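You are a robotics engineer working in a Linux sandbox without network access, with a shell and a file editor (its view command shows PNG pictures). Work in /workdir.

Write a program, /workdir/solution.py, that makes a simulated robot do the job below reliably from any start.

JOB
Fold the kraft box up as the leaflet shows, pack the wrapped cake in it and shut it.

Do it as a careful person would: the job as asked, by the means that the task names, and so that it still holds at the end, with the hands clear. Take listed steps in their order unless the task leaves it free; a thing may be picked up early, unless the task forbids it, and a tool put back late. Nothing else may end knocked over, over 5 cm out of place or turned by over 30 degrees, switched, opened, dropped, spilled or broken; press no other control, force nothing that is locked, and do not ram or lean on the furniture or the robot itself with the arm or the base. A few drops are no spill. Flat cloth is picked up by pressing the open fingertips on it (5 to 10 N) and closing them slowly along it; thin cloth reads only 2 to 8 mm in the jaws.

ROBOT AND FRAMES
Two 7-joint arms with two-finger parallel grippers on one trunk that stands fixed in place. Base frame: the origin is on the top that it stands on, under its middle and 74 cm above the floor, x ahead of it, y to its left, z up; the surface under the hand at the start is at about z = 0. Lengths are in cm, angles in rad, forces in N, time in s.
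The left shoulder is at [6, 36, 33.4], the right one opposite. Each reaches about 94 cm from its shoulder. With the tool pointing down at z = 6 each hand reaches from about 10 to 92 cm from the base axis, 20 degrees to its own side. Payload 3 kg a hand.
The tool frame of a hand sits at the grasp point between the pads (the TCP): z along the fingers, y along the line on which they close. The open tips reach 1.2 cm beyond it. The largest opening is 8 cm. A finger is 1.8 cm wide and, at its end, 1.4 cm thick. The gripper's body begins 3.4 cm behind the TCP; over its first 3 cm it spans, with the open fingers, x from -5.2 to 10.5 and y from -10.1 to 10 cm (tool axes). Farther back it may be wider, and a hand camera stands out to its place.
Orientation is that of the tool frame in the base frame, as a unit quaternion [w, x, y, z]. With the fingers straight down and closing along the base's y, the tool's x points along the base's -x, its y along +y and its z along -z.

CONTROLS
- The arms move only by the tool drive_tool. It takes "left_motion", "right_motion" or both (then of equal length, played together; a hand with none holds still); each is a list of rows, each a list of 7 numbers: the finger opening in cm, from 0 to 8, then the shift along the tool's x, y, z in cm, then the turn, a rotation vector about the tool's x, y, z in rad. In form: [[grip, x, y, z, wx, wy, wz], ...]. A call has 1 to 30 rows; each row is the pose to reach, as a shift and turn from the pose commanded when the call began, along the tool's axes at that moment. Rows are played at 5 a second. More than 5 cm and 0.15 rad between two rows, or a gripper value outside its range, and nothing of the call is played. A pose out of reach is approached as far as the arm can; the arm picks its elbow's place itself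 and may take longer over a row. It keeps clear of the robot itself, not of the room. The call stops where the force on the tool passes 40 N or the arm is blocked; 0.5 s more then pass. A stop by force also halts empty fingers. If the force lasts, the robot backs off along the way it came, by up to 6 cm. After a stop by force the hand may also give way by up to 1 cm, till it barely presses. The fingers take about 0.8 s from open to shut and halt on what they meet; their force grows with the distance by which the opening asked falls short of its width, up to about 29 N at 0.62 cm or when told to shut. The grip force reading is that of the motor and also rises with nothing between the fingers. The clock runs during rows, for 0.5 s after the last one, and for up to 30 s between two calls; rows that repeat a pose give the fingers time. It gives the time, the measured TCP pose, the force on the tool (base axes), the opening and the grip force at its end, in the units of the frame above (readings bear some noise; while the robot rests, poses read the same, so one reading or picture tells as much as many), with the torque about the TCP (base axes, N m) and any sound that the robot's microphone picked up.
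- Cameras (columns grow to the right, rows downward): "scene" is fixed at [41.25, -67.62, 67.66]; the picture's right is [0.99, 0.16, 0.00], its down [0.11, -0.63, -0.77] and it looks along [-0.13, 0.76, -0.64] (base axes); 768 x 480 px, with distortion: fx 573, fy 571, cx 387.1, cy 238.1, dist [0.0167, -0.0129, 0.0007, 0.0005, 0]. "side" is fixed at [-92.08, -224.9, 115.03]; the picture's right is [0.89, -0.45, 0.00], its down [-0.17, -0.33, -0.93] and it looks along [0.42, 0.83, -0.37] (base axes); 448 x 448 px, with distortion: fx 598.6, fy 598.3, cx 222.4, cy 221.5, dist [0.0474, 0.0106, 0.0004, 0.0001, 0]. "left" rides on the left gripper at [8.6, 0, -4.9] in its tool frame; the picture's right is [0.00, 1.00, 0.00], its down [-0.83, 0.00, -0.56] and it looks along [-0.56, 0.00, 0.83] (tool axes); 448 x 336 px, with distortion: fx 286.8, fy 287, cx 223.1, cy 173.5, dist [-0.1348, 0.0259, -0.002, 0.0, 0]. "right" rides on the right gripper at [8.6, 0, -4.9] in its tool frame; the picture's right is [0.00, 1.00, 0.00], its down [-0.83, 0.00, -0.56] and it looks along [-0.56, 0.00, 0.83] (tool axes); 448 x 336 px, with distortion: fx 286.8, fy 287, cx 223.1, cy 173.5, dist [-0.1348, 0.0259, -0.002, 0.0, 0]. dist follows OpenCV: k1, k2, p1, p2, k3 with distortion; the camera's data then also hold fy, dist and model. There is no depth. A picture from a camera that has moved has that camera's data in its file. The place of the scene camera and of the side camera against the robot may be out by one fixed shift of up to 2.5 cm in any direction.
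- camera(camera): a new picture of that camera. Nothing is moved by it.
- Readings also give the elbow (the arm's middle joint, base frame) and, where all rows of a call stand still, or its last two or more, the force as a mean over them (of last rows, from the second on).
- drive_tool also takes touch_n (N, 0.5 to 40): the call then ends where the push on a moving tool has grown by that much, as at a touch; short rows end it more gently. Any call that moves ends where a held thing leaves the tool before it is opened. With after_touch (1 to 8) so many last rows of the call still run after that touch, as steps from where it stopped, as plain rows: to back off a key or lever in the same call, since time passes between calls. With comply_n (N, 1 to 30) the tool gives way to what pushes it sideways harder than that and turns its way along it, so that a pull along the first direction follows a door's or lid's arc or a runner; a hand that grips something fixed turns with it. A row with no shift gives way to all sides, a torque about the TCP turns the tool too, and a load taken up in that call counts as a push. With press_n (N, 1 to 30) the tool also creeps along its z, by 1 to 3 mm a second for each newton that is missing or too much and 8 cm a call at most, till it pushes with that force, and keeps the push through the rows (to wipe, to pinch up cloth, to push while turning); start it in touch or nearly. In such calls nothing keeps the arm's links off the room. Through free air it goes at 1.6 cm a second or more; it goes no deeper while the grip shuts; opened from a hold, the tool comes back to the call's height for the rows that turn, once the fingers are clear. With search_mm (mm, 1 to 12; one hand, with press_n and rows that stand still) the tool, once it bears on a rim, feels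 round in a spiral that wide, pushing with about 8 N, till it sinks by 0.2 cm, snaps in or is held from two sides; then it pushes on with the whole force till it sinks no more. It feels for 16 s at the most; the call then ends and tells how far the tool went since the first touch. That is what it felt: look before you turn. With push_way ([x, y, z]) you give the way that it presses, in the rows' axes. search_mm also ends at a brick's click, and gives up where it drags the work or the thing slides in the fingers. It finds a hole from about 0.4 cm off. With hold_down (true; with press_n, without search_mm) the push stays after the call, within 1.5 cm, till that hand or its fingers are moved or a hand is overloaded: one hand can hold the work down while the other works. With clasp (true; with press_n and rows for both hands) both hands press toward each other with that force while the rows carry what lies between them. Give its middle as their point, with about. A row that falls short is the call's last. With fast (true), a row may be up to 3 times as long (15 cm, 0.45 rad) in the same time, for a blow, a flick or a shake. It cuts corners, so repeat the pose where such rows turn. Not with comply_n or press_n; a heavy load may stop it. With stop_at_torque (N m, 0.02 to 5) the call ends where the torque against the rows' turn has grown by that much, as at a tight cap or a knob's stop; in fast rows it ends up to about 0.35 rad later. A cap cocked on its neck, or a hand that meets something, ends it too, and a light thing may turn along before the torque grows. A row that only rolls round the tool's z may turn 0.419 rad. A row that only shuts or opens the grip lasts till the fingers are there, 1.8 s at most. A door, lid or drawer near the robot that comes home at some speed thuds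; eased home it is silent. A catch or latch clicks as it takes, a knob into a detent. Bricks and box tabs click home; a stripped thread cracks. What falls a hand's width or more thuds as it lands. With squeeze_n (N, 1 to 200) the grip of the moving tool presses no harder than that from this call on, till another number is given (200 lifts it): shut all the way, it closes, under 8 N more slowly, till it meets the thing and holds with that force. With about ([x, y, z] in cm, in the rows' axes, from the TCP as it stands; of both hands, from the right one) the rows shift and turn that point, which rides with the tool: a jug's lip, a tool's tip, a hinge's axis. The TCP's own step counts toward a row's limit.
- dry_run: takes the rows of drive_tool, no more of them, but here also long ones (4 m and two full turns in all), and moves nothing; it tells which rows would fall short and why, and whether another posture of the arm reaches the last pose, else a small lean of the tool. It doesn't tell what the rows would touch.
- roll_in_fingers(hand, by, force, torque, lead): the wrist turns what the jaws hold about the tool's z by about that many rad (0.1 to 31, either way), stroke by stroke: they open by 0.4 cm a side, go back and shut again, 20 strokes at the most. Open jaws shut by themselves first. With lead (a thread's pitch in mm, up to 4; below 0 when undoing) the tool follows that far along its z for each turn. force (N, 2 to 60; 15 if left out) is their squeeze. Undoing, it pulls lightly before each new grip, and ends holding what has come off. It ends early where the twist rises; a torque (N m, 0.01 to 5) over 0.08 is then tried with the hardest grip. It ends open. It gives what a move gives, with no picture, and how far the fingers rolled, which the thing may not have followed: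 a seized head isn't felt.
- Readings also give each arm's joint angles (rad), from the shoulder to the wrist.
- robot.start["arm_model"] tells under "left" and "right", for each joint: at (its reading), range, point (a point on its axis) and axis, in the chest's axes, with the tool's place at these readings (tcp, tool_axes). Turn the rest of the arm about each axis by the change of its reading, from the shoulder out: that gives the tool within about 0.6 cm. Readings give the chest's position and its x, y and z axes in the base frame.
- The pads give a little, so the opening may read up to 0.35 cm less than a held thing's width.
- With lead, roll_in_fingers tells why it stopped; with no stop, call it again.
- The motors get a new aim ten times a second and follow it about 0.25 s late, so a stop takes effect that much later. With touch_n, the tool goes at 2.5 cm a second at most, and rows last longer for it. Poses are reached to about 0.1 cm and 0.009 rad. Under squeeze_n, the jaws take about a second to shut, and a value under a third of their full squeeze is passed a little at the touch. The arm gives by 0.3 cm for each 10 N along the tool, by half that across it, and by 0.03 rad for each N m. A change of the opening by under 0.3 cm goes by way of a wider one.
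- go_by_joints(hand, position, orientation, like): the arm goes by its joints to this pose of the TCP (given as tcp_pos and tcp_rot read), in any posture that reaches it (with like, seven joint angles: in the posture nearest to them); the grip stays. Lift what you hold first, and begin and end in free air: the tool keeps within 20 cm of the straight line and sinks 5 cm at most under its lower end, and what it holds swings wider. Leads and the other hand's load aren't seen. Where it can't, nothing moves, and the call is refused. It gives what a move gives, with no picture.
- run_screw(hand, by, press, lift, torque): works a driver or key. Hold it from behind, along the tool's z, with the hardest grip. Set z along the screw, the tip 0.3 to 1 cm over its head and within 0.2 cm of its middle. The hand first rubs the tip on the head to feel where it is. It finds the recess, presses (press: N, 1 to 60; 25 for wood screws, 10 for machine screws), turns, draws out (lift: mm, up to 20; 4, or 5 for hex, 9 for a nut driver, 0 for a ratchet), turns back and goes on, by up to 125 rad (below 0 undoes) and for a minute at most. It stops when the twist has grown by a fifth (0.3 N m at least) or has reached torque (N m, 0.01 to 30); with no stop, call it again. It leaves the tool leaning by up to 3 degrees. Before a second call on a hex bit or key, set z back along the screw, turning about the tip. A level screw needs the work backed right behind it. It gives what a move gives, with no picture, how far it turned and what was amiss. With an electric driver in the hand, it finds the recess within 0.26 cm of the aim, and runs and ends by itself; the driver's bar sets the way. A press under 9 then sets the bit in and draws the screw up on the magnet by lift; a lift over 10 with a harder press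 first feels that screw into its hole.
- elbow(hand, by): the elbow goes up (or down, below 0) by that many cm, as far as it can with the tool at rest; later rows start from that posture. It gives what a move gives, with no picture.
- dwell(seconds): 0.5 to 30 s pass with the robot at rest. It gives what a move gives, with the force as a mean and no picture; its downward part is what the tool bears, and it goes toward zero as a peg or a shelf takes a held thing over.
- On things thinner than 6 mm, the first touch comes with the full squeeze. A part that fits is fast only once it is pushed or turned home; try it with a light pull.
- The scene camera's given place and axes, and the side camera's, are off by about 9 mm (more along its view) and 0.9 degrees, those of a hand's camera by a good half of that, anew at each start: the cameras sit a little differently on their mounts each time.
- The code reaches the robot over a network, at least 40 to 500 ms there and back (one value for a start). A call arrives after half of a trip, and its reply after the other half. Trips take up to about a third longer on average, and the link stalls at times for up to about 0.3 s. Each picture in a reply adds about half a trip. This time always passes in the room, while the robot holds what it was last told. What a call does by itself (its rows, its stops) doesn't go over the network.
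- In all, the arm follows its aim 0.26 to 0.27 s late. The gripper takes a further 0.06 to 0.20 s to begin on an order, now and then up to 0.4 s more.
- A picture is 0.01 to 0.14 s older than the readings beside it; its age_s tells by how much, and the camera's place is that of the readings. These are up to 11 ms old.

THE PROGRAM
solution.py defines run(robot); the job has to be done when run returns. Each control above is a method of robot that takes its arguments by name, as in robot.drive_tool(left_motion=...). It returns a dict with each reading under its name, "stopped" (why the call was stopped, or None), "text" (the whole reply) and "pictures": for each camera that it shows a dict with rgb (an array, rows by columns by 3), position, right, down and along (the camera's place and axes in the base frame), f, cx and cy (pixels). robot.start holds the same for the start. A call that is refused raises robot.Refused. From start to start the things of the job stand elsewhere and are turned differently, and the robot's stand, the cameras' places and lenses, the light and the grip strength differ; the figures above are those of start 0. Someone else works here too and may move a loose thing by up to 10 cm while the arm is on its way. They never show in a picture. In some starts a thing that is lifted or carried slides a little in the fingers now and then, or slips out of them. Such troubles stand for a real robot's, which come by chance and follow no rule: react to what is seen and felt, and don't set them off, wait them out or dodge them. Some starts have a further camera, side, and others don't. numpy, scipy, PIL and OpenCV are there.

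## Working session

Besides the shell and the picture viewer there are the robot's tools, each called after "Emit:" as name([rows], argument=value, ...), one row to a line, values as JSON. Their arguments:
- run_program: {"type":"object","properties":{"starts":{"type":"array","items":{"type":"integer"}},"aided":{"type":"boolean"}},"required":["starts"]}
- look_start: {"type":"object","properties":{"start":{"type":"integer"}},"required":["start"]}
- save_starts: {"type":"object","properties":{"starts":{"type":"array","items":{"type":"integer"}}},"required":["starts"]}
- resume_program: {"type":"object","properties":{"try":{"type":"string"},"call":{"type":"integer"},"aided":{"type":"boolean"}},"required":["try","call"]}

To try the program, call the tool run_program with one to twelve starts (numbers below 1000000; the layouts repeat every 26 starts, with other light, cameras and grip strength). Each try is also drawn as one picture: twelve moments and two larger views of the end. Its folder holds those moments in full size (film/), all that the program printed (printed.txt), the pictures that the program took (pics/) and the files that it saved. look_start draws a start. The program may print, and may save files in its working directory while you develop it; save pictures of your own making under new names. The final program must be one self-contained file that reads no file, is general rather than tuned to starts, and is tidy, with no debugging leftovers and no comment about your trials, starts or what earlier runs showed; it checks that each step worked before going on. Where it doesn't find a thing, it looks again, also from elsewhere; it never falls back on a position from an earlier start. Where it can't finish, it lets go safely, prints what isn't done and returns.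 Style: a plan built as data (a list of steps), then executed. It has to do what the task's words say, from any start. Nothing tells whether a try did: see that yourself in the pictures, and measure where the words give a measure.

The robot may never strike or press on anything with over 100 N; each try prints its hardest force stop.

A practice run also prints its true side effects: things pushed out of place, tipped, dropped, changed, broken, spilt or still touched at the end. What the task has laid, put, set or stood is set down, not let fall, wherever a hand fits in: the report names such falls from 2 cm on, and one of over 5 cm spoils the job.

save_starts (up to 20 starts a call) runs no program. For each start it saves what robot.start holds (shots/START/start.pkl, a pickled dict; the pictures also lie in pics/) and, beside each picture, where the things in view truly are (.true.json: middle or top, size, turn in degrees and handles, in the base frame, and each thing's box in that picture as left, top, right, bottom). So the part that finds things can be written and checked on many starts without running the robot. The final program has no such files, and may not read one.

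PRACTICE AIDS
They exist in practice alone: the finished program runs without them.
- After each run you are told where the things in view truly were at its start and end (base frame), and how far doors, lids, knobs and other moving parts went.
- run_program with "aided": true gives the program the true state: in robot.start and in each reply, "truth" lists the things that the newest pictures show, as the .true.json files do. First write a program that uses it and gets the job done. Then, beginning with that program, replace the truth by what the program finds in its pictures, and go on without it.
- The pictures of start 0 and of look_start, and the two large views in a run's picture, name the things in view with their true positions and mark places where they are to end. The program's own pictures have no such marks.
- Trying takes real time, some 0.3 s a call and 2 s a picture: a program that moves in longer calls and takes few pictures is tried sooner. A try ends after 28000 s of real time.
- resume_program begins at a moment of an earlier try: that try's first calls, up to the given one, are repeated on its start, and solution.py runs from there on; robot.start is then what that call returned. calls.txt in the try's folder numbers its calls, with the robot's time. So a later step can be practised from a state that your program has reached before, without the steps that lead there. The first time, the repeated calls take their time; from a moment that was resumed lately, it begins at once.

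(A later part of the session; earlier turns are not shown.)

Emit:
run_program(starts=[166,158,157,159,161,162,164,165,169,171,174,175], aided=true)

```text
start 166: the program ran to its end; ended at 1747 s after 771 calls; force stops 0; side effects: none; picture: runs/075_start166/film.png
truly, at the start (base frame, cm): kraft box middle [9.9, -14.8, 0.1], turned 87.0 degrees; wrapped cake middle [0.3, 20.0, 2.7], turned -116.0 degrees; kraft box inside top [9.5, -14.7, 0.2], turned 87.0 degrees; kraft box left front ear middle [18.9, -26.3, 0.1], turned to -0.0 degrees (shut 90.0, open 0.0); kraft box left inner wall middle [9.0, -34.6, 0.1], turned to 0.0 degrees (shut 90.0, open 0.0)
truly, at the end (base frame, cm): kraft box middle [15.7, 2.3, 0.1], turned -111.0 degrees; wrapped cake middle [15.7, 2.7, 2.5], turned 158.0 degrees; kraft box inside top [16.1, 2.1, 0.2], turned -111.0 degrees; red t-shirt middle [11.0, 54.3, 1.1]
truly, parts that move: kraft box left front ear turns from 90 (shut) to 0 (open) degrees: -0 at the start, -19.8 to 139.8 on the way, 89.6 at the end; kraft box left inner wall turns from 90 (shut) to 0 (open) degrees: 0 at the start, -0.4 to 107.7 on the way, 91.8 at the end; kraft box right front ear turns from 90 (shut) to 0 (open) degrees: -0 at the start, -19.8 to 140.1 on the way, 89.6 at the end; kraft box right wall top turns from 90 (shut) to 0 (open) degrees: 0 at the start, 0 to 87.9 on the way, 86.4 at the end; kraft box right inner wall turns from 90 (shut) to 0 (open) degrees: 0 at the start, 0 to 108.5 on the way, 93 at the end; kraft box right outer wall turns from 90 (shut) to 0 (open) degrees: 0 at the start, -0.7 to 90.6 on the way, 89.6 at the end; kraft box front wall turns from 90 (shut) to 0 (open) degrees: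 0 at the start, 0 to 149.4 on the way, 89.8 at the end; kraft box right back ear turns from 90 (shut) to 0 (open) degrees: 0 at the start, -5 to 134.4 on the way, 89.5 at the end

start 158: the program ran to its end; ended at 1466 s after 697 calls; force stops 2, the hardest at 45 N; side effects: none; picture: runs/075_start158/film.png
truly, at the start (base frame, cm): kraft box middle [11.3, -17.8, 0.1], turned 115.0 degrees; wrapped cake middle [11.5, 18.1, 2.7], turned 95.0 degrees; kraft box inside top [10.9, -18.0, 0.2], turned 115.0 degrees; kraft box left inner wall middle [19.5, -35.9, 0.1], turned to 0.0 degrees (shut 90.0, open 0.0); kraft box left wall top middle [17.9, -32.4, 0.1], turned to 0.0 degrees (shut 90.0, open 0.0)
truly, at the end (base frame, cm): kraft box middle [28.1, -4.5, 0.1], turned -86.0 degrees; wrapped cake middle [29.7, -3.8, 2.5], turned -1.0 degrees; kraft box inside top [28.5, -4.5, 0.2], turned -86.0 degrees; kraft box tuck flap middle [22.9, -4.9, 16.2], turned to 45.1 degrees (shut 90.0, open 0.0); kraft box lid middle [30.2, -4.4, 11.7], turned to 43.5 degrees (shut 90.0, open 0.0); kraft box right lid wing middle [28.7, -12.1, 9.9], turned to 91.8 degrees (shut 90.0, open 0.0); kraft box right wall top middle [28.7, -12.9, 7.3], turned to 86.8 degrees (shut 90.0, open 0.0); kraft box left lid wing middle [27.6, 3.2, 9.9], turned to 89.8 degrees (shut 90.0, open 0.0); kraft box right inner wall middle [28.7, -12.6, 3.8], turned to 92.6 degrees (shut 90.0, open 0.0); kraft box left wall top middle [27.5, 3.8, 7.3], turned to 86.8 degrees (shut 90.0, open 0.0); kraft box right outer wall middle [28.7, -13.1, 3.7], turned to 89.6 degrees (shut 90.0, open 0.0); kraft box right front ear middle [25.3, -13.1, 3.5], turned to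 89.6 degrees (shut 90.0, open 0.0); kraft box front wall middle [22.0, -4.9, 3.7], turned to 90.2 degrees (shut 90.0, open 0.0); kraft box right back ear middle [32.1, -12.6, 3.6], turned to 89.6 degrees (shut 90.0, open 0.0); kraft box back wall middle [34.2, -4.1, 3.7], turned to 89.2 degrees (shut 90.0, open 0.0); kraft box left inner wall middle [27.5, 3.6, 3.8], turned to 92.6 degrees (shut 90.0, open 0.0)
truly, parts that move: kraft box left inner wall turns from 90 (shut) to 0 (open) degrees: 0 at the start, 0 to 109.4 on the way, 92.6 at the end; kraft box left wall top turns from 90 (shut) to 0 (open) degrees: 0 at the start, 0 to 90.1 on the way, 86.8 at the end; kraft box left outer wall turns from 90 (shut) to 0 (open) degrees: -0 at the start, -0.3 to 90.3 on the way, 89.6 at the end; kraft box left front ear turns from 90 (shut) to 0 (open) degrees: -0 at the start, -21.9 to 139.9 on the way, 89.6 at the end; kraft box right front ear turns from 90 (shut) to 0 (open) degrees: -0 at the start, -21.9 to 140.3 on the way, 89.6 at the end; kraft box right wall top turns from 90 (shut) to 0 (open) degrees: 0 at the start, 0 to 88.2 on the way, 86.8 at the end; kraft box right outer wall turns from 90 (shut) to 0 (open) degrees: 0 at the start, -0.2 to 90.5 on the way, 89.6 at the end; kraft box front wall turns from 90 (shut) to 0 (open) degrees: 0 at the start, 0 to 150.3 on the way, 90.2 at the end

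start 157: the program ran to its end; ended at 1625 s after 752 calls; force stops 1, the hardest at 45 N; side effects: none; picture: runs/075_start157/film.png
truly, at the start (base frame, cm): kraft box middle [18.3, -20.4, 0.1], turned -99.0 degrees; wrapped cake middle [15.3, -58.3, 2.7], turned 89.0 degrees; kraft box inside top [18.7, -20.4, 0.2], turned -99.0 degrees; box leaflet middle [57.8, -8.9, 13.3], turned -77.0 degrees; kraft box left lid wing middle [39.1, -13.1, 0.1], turned to 0.0 degrees (shut 90.0, open 0.0); red t-shirt middle [9.0, -89.3, 1.1]; kraft box left back ear middle [29.5, -11.0, 0.1], turned to 0.0 degrees (shut 90.0, open 0.0); kraft box tuck flap middle [46.5, -25.0, 0.1], turned to -0.0 degrees (shut 90.0, open 0.0); kraft box lid middle [37.3, -23.5, 0.1], turned to -0.0 degrees (shut 90.0, open 0.0); cake tray middle [15.3, -58.3, 0.6], turned 89.0 degrees; kraft box left inner wall middle [21.4, -0.8, 0.1], turned to 0.0 degrees (shut 90.0, open 0.0); kraft box left wall top middle [20.8, -4.6, 0.1], turned to 0.0 degrees (shut 90.0, open 0.0); yellow t-shirt middle [30.0, -89.3, 1.1]; kraft box back wall middle [27.8, -21.9, 0.1], turned to -0.0 degrees (shut 90.0, open 0.0); kraft box left outer wall middle [20.2, -8.3, 0.1], turned to -0.0 degrees (shut 90.0, open 0.0); kraft box right lid wing middle [35.7, -33.8, 0.1], turned to 0.0 degrees (shut 90.0, open 0.0)
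truly, at the end (base frame, cm): kraft box middle [40.7, 12.9, 0.1], turned -166.0 degrees; wrapped cake middle [40.9, 13.1, 2.5], turned 105.0 degrees; kraft box inside top [40.8, 12.5, 0.2], turned -166.0 degrees; kraft box tuck flap middle [39.3, 18.3, 16.0], turned to 45.2 degrees (shut 90.0, open 0.0); kraft box lid middle [41.1, 11.1, 11.6], turned to 42.7 degrees (shut 90.0, open 0.0); kraft box right lid wing middle [33.3, 11.2, 9.8], turned to 94.1 degrees (shut 90.0, open 0.0); kraft box right wall top middle [32.5, 10.8, 7.3], turned to 86.6 degrees (shut 90.0, open 0.0); kraft box left lid wing middle [47.8, 14.8, 9.8], turned to 97.1 degrees (shut 90.0, open 0.0); kraft box right inner wall middle [32.8, 10.9, 3.8], turned to 92.8 degrees (shut 90.0, open 0.0); kraft box right outer wall middle [32.3, 10.8, 3.7], turned to 89.6 degrees (shut 90.0, open 0.0); kraft box left wall top middle [48.8, 14.9, 7.3], turned to 86.8 degrees (shut 90.0, open 0.0); kraft box right front ear middle [31.8, 14.1, 3.5], turned to 89.6 degrees (shut 90.0, open 0.0); kraft box right back ear middle [33.4, 7.6, 3.5], turned to 89.6 degrees (shut 90.0, open 0.0); kraft box front wall middle [39.2, 18.8, 3.7], turned to 90.3 degrees (shut 90.0, open 0.0); kraft box back wall middle [42.1, 7.0, 3.7], turned to 91.1 degrees (shut 90.0, open 0.0); kraft box left inner wall middle [48.5, 14.8, 3.8], turned to 92.7 degrees (shut 90.0, open 0.0)
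truly, parts that move: kraft box left lid wing turns from 90 (shut) to 0 (open) degrees: 0 at the start, -12.8 to 168.9 on the way, 97.1 at the end; kraft box left back ear turns from 90 (shut) to 0 (open) degrees: 0 at the start, -6 to 131.2 on the way, 89.6 at the end; kraft box tuck flap turns from 90 (shut) to 0 (open) degrees: -0 at the start, -0 to 108.9 on the way, 45.2 at the end; kraft box lid turns from 90 (shut) to 0 (open) degrees: -0 at the start, -138.1 to 89.2 on the way, 42.7 at the end; kraft box left inner wall turns from 90 (shut) to 0 (open) degrees: 0 at the start, 0 to 113.7 on the way, 92.7 at the end; kraft box left wall top turns from 90 (shut) to 0 (open) degrees: 0 at the start, 0 to 88.2 on the way, 86.8 at the end; kraft box back wall turns from 90 (shut) to 0 (open) degrees: -0 at the start, -0.1 to 142.6 on the way, 91.1 at the end; kraft box left outer wall turns from 90 (shut) to 0 (open) degrees: -0 at the start, -0.2 to 90.4 on the way, 89.6 at the end

start 159: the program ran to its end; ended at 2082 s after 790 calls; force stops 1, the hardest at 43 N; side effects: none; picture: runs/075_start159/film.png
truly, at the start (base frame, cm): kraft box middle [13.9, 5.8, 0.1], turned -97.0 degrees; wrapped cake middle [24.5, -24.1, 2.7], turned -86.0 degrees; kraft box inside top [14.3, 5.8, 0.2], turned -97.0 degrees; box leaflet middle [60.0, 5.9, 13.3], turned -81.0 degrees; cake tray middle [24.5, -24.1, 0.6], turned -86.0 degrees; kraft box right lid wing middle [32.0, -6.9, 0.1], turned to 0.0 degrees (shut 90.0, open 0.0); kraft box tuck flap middle [42.3, 2.5, 0.1], turned to -0.0 degrees (shut 90.0, open 0.0); kraft box right back ear middle [22.1, -6.3, 0.1], turned to 0.0 degrees (shut 90.0, open 0.0); kraft box lid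 middle [33.1, 3.6, 0.1], turned to -0.0 degrees (shut 90.0, open 0.0); kraft box left lid wing middle [34.4, 14.0, 0.1], turned to 0.0 degrees (shut 90.0, open 0.0); yellow t-shirt middle [30.0, -59.3, 1.1]; kraft box right inner wall middle [11.6, -13.9, 0.1], turned to 0.0 degrees (shut 90.0, open 0.0); kraft box right wall top middle [12.1, -10.1, 0.1], turned to 0.0 degrees (shut 90.0, open 0.0)
truly, at the end (base frame, cm): kraft box middle [45.3, -17.4, 0.1], turned -163.0 degrees; wrapped cake middle [44.9, -15.5, 2.5], turned -67.0 degrees; kraft box inside top [45.4, -17.8, 0.2], turned -163.0 degrees; kraft box tuck flap middle [43.7, -12.3, 16.2], turned to 45.1 degrees (shut 90.0, open 0.0); kraft box lid middle [45.9, -19.3, 11.7], turned to 41.6 degrees (shut 90.0, open 0.0); kraft box left lid wing middle [52.5, -15.0, 9.9], turned to 92.4 degrees (shut 90.0, open 0.0); kraft box left wall top middle [53.3, -14.9, 7.3], turned to 87.3 degrees (shut 90.0, open 0.0); kraft box right lid wing middle [37.9, -19.5, 9.9], turned to 91.7 degrees (shut 90.0, open 0.0); kraft box right wall top middle [37.3, -19.9, 7.3], turned to 86.8 degrees (shut 90.0, open 0.0); kraft box left inner wall middle [53.0, -15.0, 3.8], turned to 92.1 degrees (shut 90.0, open 0.0); kraft box left outer wall middle [53.5, -14.9, 3.7], turned to 89.6 degrees (shut 90.0, open 0.0); kraft box left front ear middle [52.3, -11.8, 3.5], turned to 89.6 degrees (shut 90.0, open 0.0); kraft box left back ear middle [54.3, -18.1, 3.5], turned to 89.6 degrees (shut 90.0, open 0.0); kraft box front wall middle [43.5, -11.6, 3.7], turned to 90.3 degrees (shut 90.0, open 0.0); kraft box back wall middle [47.1, -23.2, 3.7], turned to 91.1 degrees (shut 90.0, open 0.0); kraft box right inner wall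 middle [37.6, -19.8, 3.8], turned to 92.6 degrees (shut 90.0, open 0.0)
truly, parts that move: kraft box right lid wing turns from 90 (shut) to 0 (open) degrees: 0 at the start, -22.2 to 158.9 on the way, 91.7 at the end; kraft box tuck flap turns from 90 (shut) to 0 (open) degrees: -0 at the start, -0 to 108.9 on the way, 45.1 at the end; kraft box right back ear turns from 90 (shut) to 0 (open) degrees: 0 at the start, -4.3 to 133.1 on the way, 89.6 at the end; kraft box lid turns from 90 (shut) to 0 (open) degrees: -0 at the start, -138.5 to 88 on the way, 41.6 at the end; kraft box left lid wing turns from 90 (shut) to 0 (open) degrees: 0 at the start, -20.8 to 160.4 on the way, 92.4 at the end; kraft box right inner wall turns from 90 (shut) to 0 (open) degrees: 0 at the start, -0.1 to 107.9 on the way, 92.6 at the end; kraft box right wall top turns from 90 (shut) to 0 (open) degrees: 0 at the start, 0 to 93.3 on the way, 86.8 at the end; kraft box left back ear turns from 90 (shut) to 0 (open) degrees: 0 at the start, -4.3 to 135.5 on the way, 89.6 at the end

start 161: the program ran to its end; ended at 1432 s after 600 calls; force stops 0; side effects: none; picture: runs/075_start161/film.png
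truly, at the start (base frame, cm): kraft box middle [13.3, 17.0, 0.1], turned 72.0 degrees; wrapped cake middle [15.7, 59.2, 2.7], turned -117.0 degrees; kraft box inside top [12.9, 17.2, 0.2], turned 72.0 degrees; red t-shirt middle [16.0, 84.3, 1.1]; yellow t-shirt middle [-5.0, 84.3, 1.1]; cake tray middle [15.7, 59.2, 0.6], turned -117.0 degrees; kraft box front wall middle [22.4, 14.0, 0.1], turned to 0.0 degrees (shut 90.0, open 0.0); kraft box right front ear middle [25.8, 24.6, 0.1], turned to -0.0 degrees (shut 90.0, open 0.0); kraft box left front ear middle [18.9, 3.6, 0.1], turned to -0.0 degrees (shut 90.0, open 0.0); kraft box right outer wall middle [17.0, 28.6, 0.1], turned to 0.0 degrees (shut 90.0, open 0.0); kraft box right wall top middle [18.2, 32.3, 0.1], turned to 0.0 degrees (shut 90.0, open 0.0)
truly, at the end (base frame, cm): kraft box middle [23.7, -8.4, 0.1], turned -125.0 degrees; wrapped cake middle [23.9, -8.5, 2.5], turned 145.0 degrees; kraft box inside top [24.0, -8.6, 0.2], turned -125.0 degrees; kraft box tuck flap middle [19.7, -5.7, 16.5], turned to 47.1 degrees (shut 90.0, open 0.0); kraft box left lid wing middle [28.3, -2.3, 10.1], turned to 91.7 degrees (shut 90.0, open 0.0); kraft box lid middle [25.6, -9.8, 11.8], turned to 42.5 degrees (shut 90.0, open 0.0); kraft box left wall top middle [28.5, -1.5, 7.3], turned to 86.7 degrees (shut 90.0, open 0.0); kraft box left outer wall middle [28.6, -1.3, 3.7], turned to 89.6 degrees (shut 90.0, open 0.0); kraft box left inner wall middle [28.3, -1.8, 3.8], turned to 92.7 degrees (shut 90.0, open 0.0); kraft box left front ear middle [25.7, 0.4, 3.5], turned to 89.6 degrees (shut 90.0, open 0.0); kraft box left back ear middle [31.3, -3.5, 3.6], turned to 89.5 degrees (shut 90.0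, open 0.0); kraft box right lid wing middle [19.5, -14.8, 10.1], turned to 91.8 degrees (shut 90.0, open 0.0); kraft box front wall middle [18.7, -4.9, 3.7], turned to 90.1 degrees (shut 90.0, open 0.0); kraft box back wall middle [28.8, -11.9, 3.7], turned to 88.2 degrees (shut 90.0, open 0.0); kraft box right wall top middle [18.9, -15.3, 7.3], turned to 87.7 degrees (shut 90.0, open 0.0); kraft box right inner wall middle [19.0, -15.0, 3.8], turned to 91.8 degrees (shut 90.0, open 0.0)
truly, parts that move: kraft box front wall turns from 90 (shut) to 0 (open) degrees: 0 at the start, 0 to 150.3 on the way, 90.1 at the end; kraft box right front ear turns from 90 (shut) to 0 (open) degrees: -0 at the start, -22 to 139.5 on the way, 89.6 at the end; kraft box left front ear turns from 90 (shut) to 0 (open) degrees: -0 at the start, -22 to 140.5 on the way, 89.6 at the end; kraft box right outer wall turns from 90 (shut) to 0 (open) degrees: 0 at the start, -0.9 to 90.3 on the way, 89.6 at the end; kraft box right wall top turns from 90 (shut) to 0 (open) degrees: 0 at the start, 0 to 92.7 on the way, 87.7 at the end; kraft box right inner wall turns from 90 (shut) to 0 (open) degrees: 0 at the start, 0 to 110.3 on the way, 91.8 at the end; kraft box right back ear turns from 90 (shut) to 0 (open) degrees: 0 at the start, -5.8 to 137.6 on the way, 89.5 at the end; kraft box left outer wall turns from 90 (shut) to 0 (open) degrees: -0 at the start, -0.6 to 90.4 on the way, 89.6 at the end

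start 162: the program ran to its end; ended at 47 s after 27 calls; force stops 0; side effects: pressed on wall right with the arm or base; picture: runs/075_start162/film.png
truly, at the start (base frame, cm): kraft box middle [9.5, 19.4, 0.1], turned 60.0 degrees; wrapped cake middle [12.0, 62.5, 2.7], turned -174.0 degrees; kraft box inside top [9.2, 19.6, 0.2], turned 60.0 degrees; cake tray middle [12.0, 62.5, 0.6], turned -174.0 degrees; red t-shirt middle [16.0, 94.3, 1.1]; yellow t-shirt middle [-5.0, 94.3, 1.1]
truly, at the end (base frame, cm): kraft box middle [9.5, 19.4, 0.1], turned 60.0 degrees; wrapped cake middle [12.0, 62.5, 2.7], turned -174.0 degrees; kraft box inside top [9.2, 19.6, 0.2], turned 60.0 degrees; kraft box right inner wall middle [19.4, 36.6, 0.1], turned to 0.0 degrees (shut 90.0, open 0.0); kraft box right wall top middle [17.5, 33.3, 0.1], turned to 0.0 degrees (shut 90.0, open 0.0); kraft box right outer wall middle [15.6, 30.0, 0.1], turned to 0.0 degrees (shut 90.0, open 0.0); cake tray middle [12.0, 62.5, 0.6], turned -174.0 degrees; kraft box right front ear middle [23.3, 24.3, 0.1], turned to -0.0 degrees (shut 90.0, open 0.0)
truly, parts that move: kraft box right inner wall turns from 90 (shut) to 0 (open) degrees: 0 at the start, 0 to 0 on the way, 0 at the end; kraft box right wall top turns from 90 (shut) to 0 (open) degrees: 0 at the start, 0 to 0 on the way, 0 at the end; kraft box right outer wall turns from 90 (shut) to 0 (open) degrees: 0 at the start, 0 to 0 on the way, 0 at the end; kraft box right front ear turns from 90 (shut) to 0 (open) degrees: -0 at the start, -0 to -0 on the way, -0 at the end; kraft box front wall turns from 90 (shut) to 0 (open) degrees: 0 at the start, 0 to 0 on the way, 0 at the end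; kraft box left front ear turns from 90 (shut) to 0 (open) degrees: -0 at the start, -0 to -0 on the way, -0 at the end; kraft box left outer wall turns from 90 (shut) to 0 (open) degrees: -0 at the start, -0 to -0 on the way, -0 at the end; kraft box left wall top turns from 90 (shut) to 0 (open) degrees: 0 at the start, 0 to 0 on the way, 0 at the end

start 164: the program ran to its end; ended at 1391 s after 634 calls; force stops 0; side effects: none; picture: runs/075_start164/film.png
truly, at the start (base frame, cm): kraft box middle [18.6, 23.5, 0.1], turned 94.0 degrees; wrapped cake middle [8.6, 69.0, 2.7], turned -117.0 degrees; kraft box inside top [18.2, 23.5, 0.2], turned 94.0 degrees; cake tray middle [8.6, 69.0, 0.6], turned -117.0 degrees; yellow t-shirt middle [0.0, 99.3, 1.1]; red t-shirt middle [21.0, 99.3, 1.1]; kraft box left front ear middle [29.0, 13.2, 0.1], turned to -0.0 degrees (shut 90.0, open 0.0)
truly, at the end (base frame, cm): kraft box middle [22.3, 5.2, 0.1], turned -67.0 degrees; wrapped cake middle [21.7, 5.3, 2.5], turned -157.0 degrees; kraft box inside top [22.7, 5.3, 0.2], turned -67.0 degrees
truly, parts that move: kraft box left front ear turns from 90 (shut) to 0 (open) degrees: -0 at the start, -32 to 139.3 on the way, 89.5 at the end; kraft box right front ear turns from 90 (shut) to 0 (open) degrees: -0 at the start, -32 to 139.9 on the way, 89.6 at the end; kraft box right inner wall turns from 90 (shut) to 0 (open) degrees: 0 at the start, 0 to 109 on the way, 92.8 at the end; kraft box right wall top turns from 90 (shut) to 0 (open) degrees: 0 at the start, 0 to 88.3 on the way, 86.6 at the end; kraft box right outer wall turns from 90 (shut) to 0 (open) degrees: 0 at the start, -0.4 to 90.5 on the way, 89.6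 at the end; kraft box front wall turns from 90 (shut) to 0 (open) degrees: 0 at the start, 0 to 154.1 on the way, 89.5 at the end; kraft box left outer wall turns from 90 (shut) to 0 (open) degrees: -0 at the start, -2.6 to 90.3 on the way, 89.6 at the end; kraft box back wall turns from 90 (shut) to 0 (open) degrees: -0 at the start, -0.7 to 140.6 on the way, 84.6 at the end

start 165: the program ran to its end; ended at 1799 s after 702 calls; force stops 2, the hardest at 46 N; side effects: none; picture: runs/075_start165/film.png
truly, at the start (base frame, cm): kraft box middle [18.1, 8.8, 0.1], turned -59.0 degrees; wrapped cake middle [21.5, -27.1, 2.7], turned -89.0 degrees; kraft box inside top [18.4, 9.0, 0.2], turned -59.0 degrees; box leaflet middle [59.7, 2.7, 13.3], turned -99.0 degrees; kraft box tuck flap middle [42.5, 23.7, 0.1], turned to -0.0 degrees (shut 90.0, open 0.0); kraft box lid middle [34.6, 18.9, 0.1], turned to -0.0 degrees (shut 90.0, open 0.0); kraft box right lid wing middle [40.1, 9.9, 0.1], turned to 0.0 degrees (shut 90.0, open 0.0); kraft box left lid wing middle [29.2, 27.9, 0.1], turned to 0.0 degrees (shut 90.0, open 0.0); kraft box back wall middle [26.4, 13.9, 0.1], turned to -0.0 degrees (shut 90.0, open 0.0); kraft box right back ear middle [32.0, 4.3, 0.1], turned to 0.0 degrees (shut 90.0, open 0.0)
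truly, at the end (base frame, cm): kraft box middle [38.6, 11.9, 0.1], turned -179.0 degrees; wrapped cake middle [38.6, 12.4, 2.5], turned 92.0 degrees; kraft box inside top [38.6, 11.5, 0.2], turned -179.0 degrees; yellow t-shirt middle [30.0, -59.3, 1.1]; cake tray middle [21.5, -27.1, 0.6], turned -89.0 degrees; kraft box front wall middle [38.5, 18.1, 3.7], turned to 89.2 degrees (shut 90.0, open 0.0)
truly, parts that move: kraft box tuck flap turns from 90 (shut) to 0 (open) degrees: -0 at the start, -0 to 109.2 on the way, 82 at the end; kraft box lid turns from 90 (shut) to 0 (open) degrees: -0 at the start, -137.8 to 97.2 on the way, 97.2 at the end; kraft box right lid wing turns from 90 (shut) to 0 (open) degrees: 0 at the start, -21.7 to 161.2 on the way, 93.8 at the end; kraft box left lid wing turns from 90 (shut) to 0 (open) degrees: 0 at the start, -15.6 to 162.2 on the way, 94.3 at the end; kraft box back wall turns from 90 (shut) to 0 (open) degrees: -0 at the start, -0.1 to 141.3 on the way, 84.8 at the end; kraft box right back ear turns from 90 (shut) to 0 (open) degrees: 0 at the start, -4.3 to 131.8 on the way, 89.5 at the end; kraft box left back ear turns from 90 (shut) to 0 (open) degrees: 0 at the start, -4.3 to 134.7 on the way, 89.5 at the end; kraft box left inner wall turns from 90 (shut) to 0 (open) degrees: 0 at the start, 0 to 109.5 on the way, 92.2 at the end

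start 169: the program ran to its end; ended at 1686 s after 730 calls; force stops 0; side effects: none; picture: runs/075_start169/film.png
truly, at the start (base frame, cm): kraft box middle [13.1, -14.9, 0.1], turned -96.0 degrees; wrapped cake middle [20.2, -59.1, 2.7], turned -130.0 degrees; kraft box inside top [13.5, -14.9, 0.2], turned -96.0 degrees; box leaflet middle [57.1, -17.8, 13.3], turned -106.0 degrees; red t-shirt middle [9.0, -89.3, 1.1]; cake tray middle [20.2, -59.1, 0.6], turned -130.0 degrees; yellow t-shirt middle [30.0, -89.3, 1.1]; kraft box tuck flap middle [41.5, -17.7, 0.1], turned to -0.0 degrees (shut 90.0, open 0.0); kraft box left lid wing middle [33.4, -6.4, 0.1], turned to 0.0 degrees (shut 90.0, open 0.0); kraft box lid middle [32.3, -16.8, 0.1], turned to -0.0 degrees (shut 90.0, open 0.0)
truly, at the end (base frame, cm): kraft box middle [35.4, 19.0, 0.1], turned -42.0 degrees; wrapped cake middle [34.3, 17.7, 2.5], turned 48.0 degrees; kraft box tuck flap middle [31.5, 14.8, 15.8], turned to 45.7 degrees (shut 90.0, open 0.0); kraft box lid middle [36.6, 20.3, 11.6], turned to 43.3 degrees (shut 90.0, open 0.0); kraft box left lid wing middle [29.6, 23.9, 9.7], turned to 93.1 degrees (shut 90.0, open 0.0); kraft box left wall top middle [29.2, 24.6, 7.3], turned to 86.7 degrees (shut 90.0, open 0.0); kraft box right lid wing middle [40.8, 13.6, 9.7], turned to 93.3 degrees (shut 90.0, open 0.0); kraft box right wall top middle [41.6, 13.3, 7.3], turned to 88.1 degrees (shut 90.0, open 0.0); kraft box left inner wall middle [29.4, 24.4, 3.8], turned to 92.7 degrees (shut 90.0, open 0.0); kraft box left outer wall middle [29.0, 24.8, 3.7], turned to 89.6 degrees (shut 90.0, open 0.0); kraft box left front ear middle [27.0, 22.1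, 3.5], turned to 89.6 degrees (shut 90.0, open 0.0); kraft box left back ear middle [31.4, 27.0, 3.5], turned to 89.6 degrees (shut 90.0, open 0.0); kraft box front wall middle [31.3, 14.5, 3.7], turned to 90.4 degrees (shut 90.0, open 0.0); kraft box back wall middle [39.5, 23.4, 3.7], turned to 91.1 degrees (shut 90.0, open 0.0); kraft box right inner wall middle [41.4, 13.5, 3.8], turned to 91.3 degrees (shut 90.0, open 0.0); kraft box right outer wall middle [41.7, 13.1, 3.7], turned to 89.6 degrees (shut 90.0, open 0.0)
truly, parts that move: kraft box tuck flap turns from 90 (shut) to 0 (open) degrees: -0 at the start, -0 to 105 on the way, 45.7 at the end; kraft box left lid wing turns from 90 (shut) to 0 (open) degrees: 0 at the start, -17.5 to 161.8 on the way, 93.1 at the end; kraft box lid turns from 90 (shut) to 0 (open) degrees: -0 at the start, -137.9 to 89.6 on the way, 43.3 at the end; kraft box right lid wing turns from 90 (shut) to 0 (open) degrees: 0 at the start, -51.8 to 162.6 on the way, 93.3 at the end; kraft box right back ear turns from 90 (shut) to 0 (open) degrees: 0 at the start, -4.9 to 134.3 on the way, 89.6 at the end; kraft box right inner wall turns from 90 (shut) to 0 (open) degrees: 0 at the start, 0 to 106.8 on the way, 91.3 at the end; kraft box right wall top turns from 90 (shut) to 0 (open) degrees: 0 at the start, 0 to 92.1 on the way, 88.1 at the end; kraft box left inner wall turns from 90 (shut) to 0 (open) degrees: 0 at the start, -0.1 to 108.1 on the way, 92.7 at the end

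start 171: the program ran to its end; ended at 1673 s after 715 calls; force stops 0; side effects: none; picture: runs/075_start171/film.png
truly, at the start (base frame, cm): kraft box middle [20.3, 26.8, 0.1], turned 89.0 degrees; wrapped cake middle [19.1, 66.4, 2.7], turned -131.0 degrees; kraft box inside top [19.9, 26.8, 0.2], turned 89.0 degrees; cake tray middle [19.1, 66.4, 0.6], turned -131.0 degrees; yellow t-shirt middle [0.0, 99.3, 1.1]; red t-shirt middle [21.0, 99.3, 1.1]; kraft box left front ear middle [29.6, 15.5, 0.1], turned to -0.0 degrees (shut 90.0, open 0.0); kraft box front wall middle [30.0, 26.6, 0.1], turned to 0.0 degrees (shut 90.0, open 0.0)
truly, at the end (base frame, cm): kraft box middle [29.0, 11.5, 0.1], turned -55.0 degrees; wrapped cake middle [28.9, 11.5, 2.5], turned -144.0 degrees; kraft box inside top [29.3, 11.8, 0.2], turned -55.0 degrees; kraft box lid middle [30.6, 12.6, 11.7], turned to 41.4 degrees (shut 90.0, open 0.0); kraft box tuck flap middle [24.6, 8.4, 16.3], turned to 44.9 degrees (shut 90.0, open 0.0); kraft box right lid wing middle [33.2, 5.2, 9.9], turned to 93.2 degrees (shut 90.0, open 0.0); kraft box right wall top middle [33.8, 4.7, 7.3], turned to 87.4 degrees (shut 90.0, open 0.0); kraft box left lid wing middle [24.5, 17.7, 9.9], turned to 92.1 degrees (shut 90.0, open 0.0); kraft box back wall middle [33.9, 15.0, 3.7], turned to 91.1 degrees (shut 90.0, open 0.0); kraft box right back ear middle [36.5, 6.5, 3.5], turned to 89.6 degrees (shut 90.0, open 0.0); kraft box left wall top middle [24.2, 18.4, 7.3], turned to 92.2 degrees (shut 90.0, open 0.0); kraft box right inner wall middle [33.6, 4.9, 3.8], turned to 92.0 degrees (shut 90.0, open 0.0); kraft box right outer wall middle [33.9, 4.5, 3.7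], turned to 89.6 degrees (shut 90.0, open 0.0); kraft box left back ear middle [26.9, 20.3, 3.5], turned to 89.6 degrees (shut 90.0, open 0.0); kraft box right front ear middle [31.0, 2.7, 3.6], turned to 89.5 degrees (shut 90.0, open 0.0); kraft box left inner wall middle [24.4, 18.2, 3.7], turned to 87.2 degrees (shut 90.0, open 0.0)
truly, parts that move: kraft box left front ear turns from 90 (shut) to 0 (open) degrees: -0 at the start, -27 to 140 on the way, 89.6 at the end; kraft box front wall turns from 90 (shut) to 0 (open) degrees: 0 at the start, 0 to 152 on the way, 89 at the end; kraft box right front ear turns from 90 (shut) to 0 (open) degrees: -0 at the start, -27 to 139.8 on the way, 89.5 at the end; kraft box right inner wall turns from 90 (shut) to 0 (open) degrees: 0 at the start, -0.1 to 107.9 on the way, 92 at the end; kraft box right wall top turns from 90 (shut) to 0 (open) degrees: 0 at the start, -0.1 to 88.6 on the way, 87.4 at the end; kraft box right outer wall turns from 90 (shut) to 0 (open) degrees: 0 at the start, -0.4 to 90.4 on the way, 89.6 at the end; kraft box right back ear turns from 90 (shut) to 0 (open) degrees: 0 at the start, -4.4 to 130.7 on the way, 89.6 at the end; kraft box left outer wall turns from 90 (shut) to 0 (open) degrees: -0 at the start, -0.2 to 90.3 on the way, 89.6 at the end

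start 174: the program ran to its end; ended at 1802 s after 844 calls; force stops 1, the hardest at 43 N; side effects: none; picture: runs/075_start174/film.png
truly, at the start (base frame, cm): kraft box middle [13.2, 18.0, 0.1], turned -74.0 degrees; wrapped cake middle [26.5, -28.6, 2.7], turned -156.0 degrees; kraft box inside top [13.6, 18.1, 0.2], turned -74.0 degrees; box leaflet middle [56.1, 7.7, 13.3], turned -89.0 degrees; kraft box tuck flap middle [40.7, 25.8, 0.1], turned to -0.0 degrees (shut 90.0, open 0.0); kraft box left lid wing middle [29.0, 33.4, 0.1], turned to 0.0 degrees (shut 90.0, open 0.0); kraft box lid middle [31.8, 23.3, 0.1], turned to -0.0 degrees (shut 90.0, open 0.0); kraft box right lid wing middle [34.7, 13.2, 0.1], turned to 0.0 degrees (shut 90.0, open 0.0); kraft box left back ear middle [19.4, 31.3, 0.1], turned to 0.0 degrees (shut 90.0, open 0.0)
truly, at the end (base frame, cm): kraft box middle [30.0, -8.8, 0.1], turned -144.0 degrees; wrapped cake middle [30.1, -8.4, 2.5], turned -52.0 degrees; kraft box inside top [30.2, -9.1, 0.2], turned -144.0 degrees; kraft box tuck flap middle [26.8, -4.5, 16.2], turned to 44.8 degrees (shut 90.0, open 0.0); kraft box lid middle [31.2, -10.5, 11.7], turned to 43.2 degrees (shut 90.0, open 0.0); kraft box left lid wing middle [36.1, -4.3, 9.9], turned to 92.6 degrees (shut 90.0, open 0.0); kraft box left wall top middle [36.7, -3.9, 7.3], turned to 86.2 degrees (shut 90.0, open 0.0); kraft box right lid wing middle [23.8, -13.3, 9.9], turned to 92.2 degrees (shut 90.0, open 0.0); kraft box left inner wall middle [36.5, -4.1, 3.8], turned to 93.2 degrees (shut 90.0, open 0.0); kraft box left outer wall middle [36.9, -3.8, 3.7], turned to 89.6 degrees (shut 90.0, open 0.0); kraft box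 left back ear middle [38.7, -6.6, 3.5], turned to 89.6 degrees (shut 90.0, open 0.0); kraft box right wall top middle [23.2, -13.7, 7.3], turned to 87.2 degrees (shut 90.0, open 0.0); kraft box back wall middle [33.6, -13.8, 3.7], turned to 89.8 degrees (shut 90.0, open 0.0); kraft box front wall middle [26.4, -3.9, 3.7], turned to 89.9 degrees (shut 90.0, open 0.0); kraft box right inner wall middle [23.4, -13.6, 3.8], turned to 92.2 degrees (shut 90.0, open 0.0); kraft box right outer wall middle [23.0, -13.9, 3.7], turned to 89.6 degrees (shut 90.0, open 0.0)
truly, parts that move: kraft box tuck flap turns from 90 (shut) to 0 (open) degrees: -0 at the start, -0 to 110.3 on the way, 44.8 at the end; kraft box left lid wing turns from 90 (shut) to 0 (open) degrees: 0 at the start, -15.8 to 161.2 on the way, 92.6 at the end; kraft box lid turns from 90 (shut) to 0 (open) degrees: -0 at the start, -138.8 to 90.2 on the way, 43.2 at the end; kraft box right lid wing turns from 90 (shut) to 0 (open) degrees: 0 at the start, -10.4 to 160.7 on the way, 92.2 at the end; kraft box left back ear turns from 90 (shut) to 0 (open) degrees: 0 at the start, -4.9 to 131.7 on the way, 89.6 at the end; kraft box left inner wall turns from 90 (shut) to 0 (open) degrees: 0 at the start, 0 to 118.4 on the way, 93.2 at the end; kraft box back wall turns from 90 (shut) to 0 (open) degrees: -0 at the start, -0.1 to 141.7 on the way, 89.8 at the end; kraft box right back ear turns from 90 (shut) to 0 (open) degrees: 0 at the start, -4.9 to 127.8 on the way, 89.5 at the end

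start 175: the program ran to its end; ended at 1583 s after 689 calls; force stops 0; side effects: none; picture: runs/075_start175/film.png
truly, at the start (base frame, cm): kraft box middle [12.6, -16.9, 0.1], turned 56.0 degrees; wrapped cake middle [20.5, 22.7, 2.7], turned 5.0 degrees; kraft box inside top [12.2, -16.7, 0.2], turned 56.0 degrees; kraft box left front ear middle [14.4, -31.5, 0.1], turned to -0.0 degrees (shut 90.0, open 0.0); kraft box front wall middle [20.6, -22.3, 0.1], turned to 0.0 degrees (shut 90.0, open 0.0)
truly, at the end (base frame, cm): kraft box middle [31.5, -10.9, 0.1], turned -129.0 degrees; wrapped cake middle [31.3, -10.8, 2.5], turned -38.0 degrees; kraft box inside top [31.8, -11.1, 0.2], turned -129.0 degrees; kraft box tuck flap middle [27.2, -7.4, 16.5], turned to 39.2 degrees (shut 90.0, open 0.0); kraft box lid middle [32.9, -12.0, 11.7], turned to 42.1 degrees (shut 90.0, open 0.0); kraft box right lid wing middle [26.6, -16.6, 9.9], turned to 94.2 degrees (shut 90.0, open 0.0); kraft box right wall top middle [26.2, -17.3, 7.3], turned to 87.8 degrees (shut 90.0, open 0.0); kraft box left lid wing middle [36.2, -4.8, 9.9], turned to 92.5 degrees (shut 90.0, open 0.0); kraft box right inner wall middle [26.4, -17.1, 3.8], turned to 91.6 degrees (shut 90.0, open 0.0); kraft box right front ear middle [23.4, -15.1, 3.7], turned to 89.5 degrees (shut 90.0, open 0.0); kraft box right outer wall middle [26.0, -17.5, 3.7], turned to 89.6 degrees (shut 90.0, open 0.0); kraft box left wall top middle [36.8, -4.4, 7.3], turned to 86.3 degrees (shut 90.0, open 0.0); kraft box front wall middle [26.6, -6.8, 3.6], turned to 86.3 degrees (shut 90.0, open 0.0); kraft box right back ear middle [28.7, -19.4, 3.5], turned to 89.6 degrees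 (shut 90.0, open 0.0); kraft box back wall middle [36.2, -14.7, 3.7], turned to 91.1 degrees (shut 90.0, open 0.0); kraft box left inner wall middle [36.6, -4.6, 3.8], turned to 93.1 degrees (shut 90.0, open 0.0)
truly, parts that move: kraft box left front ear turns from 90 (shut) to 0 (open) degrees: -0 at the start, -26.2 to 140 on the way, 89.5 at the end; kraft box front wall turns from 90 (shut) to 0 (open) degrees: 0 at the start, 0 to 151.7 on the way, 86.3 at the end; kraft box right front ear turns from 90 (shut) to 0 (open) degrees: -0 at the start, -26.2 to 139.9 on the way, 89.5 at the end; kraft box right outer wall turns from 90 (shut) to 0 (open) degrees: 0 at the start, -1.4 to 90.3 on the way, 89.6 at the end; kraft box right wall top turns from 90 (shut) to 0 (open) degrees: 0 at the start, 0 to 94.1 on the way, 87.8 at the end; kraft box right inner wall turns from 90 (shut) to 0 (open) degrees: 0 at the start, -0.1 to 108.7 on the way, 91.6 at the end; kraft box right back ear turns from 90 (shut) to 0 (open) degrees: 0 at the start, -6.4 to 137.2 on the way, 89.6 at the end; kraft box right lid wing turns from 90 (shut) to 0 (open) degrees: 0 at the start, -20.7 to 163.1 on the way, 94.2 at the end
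```

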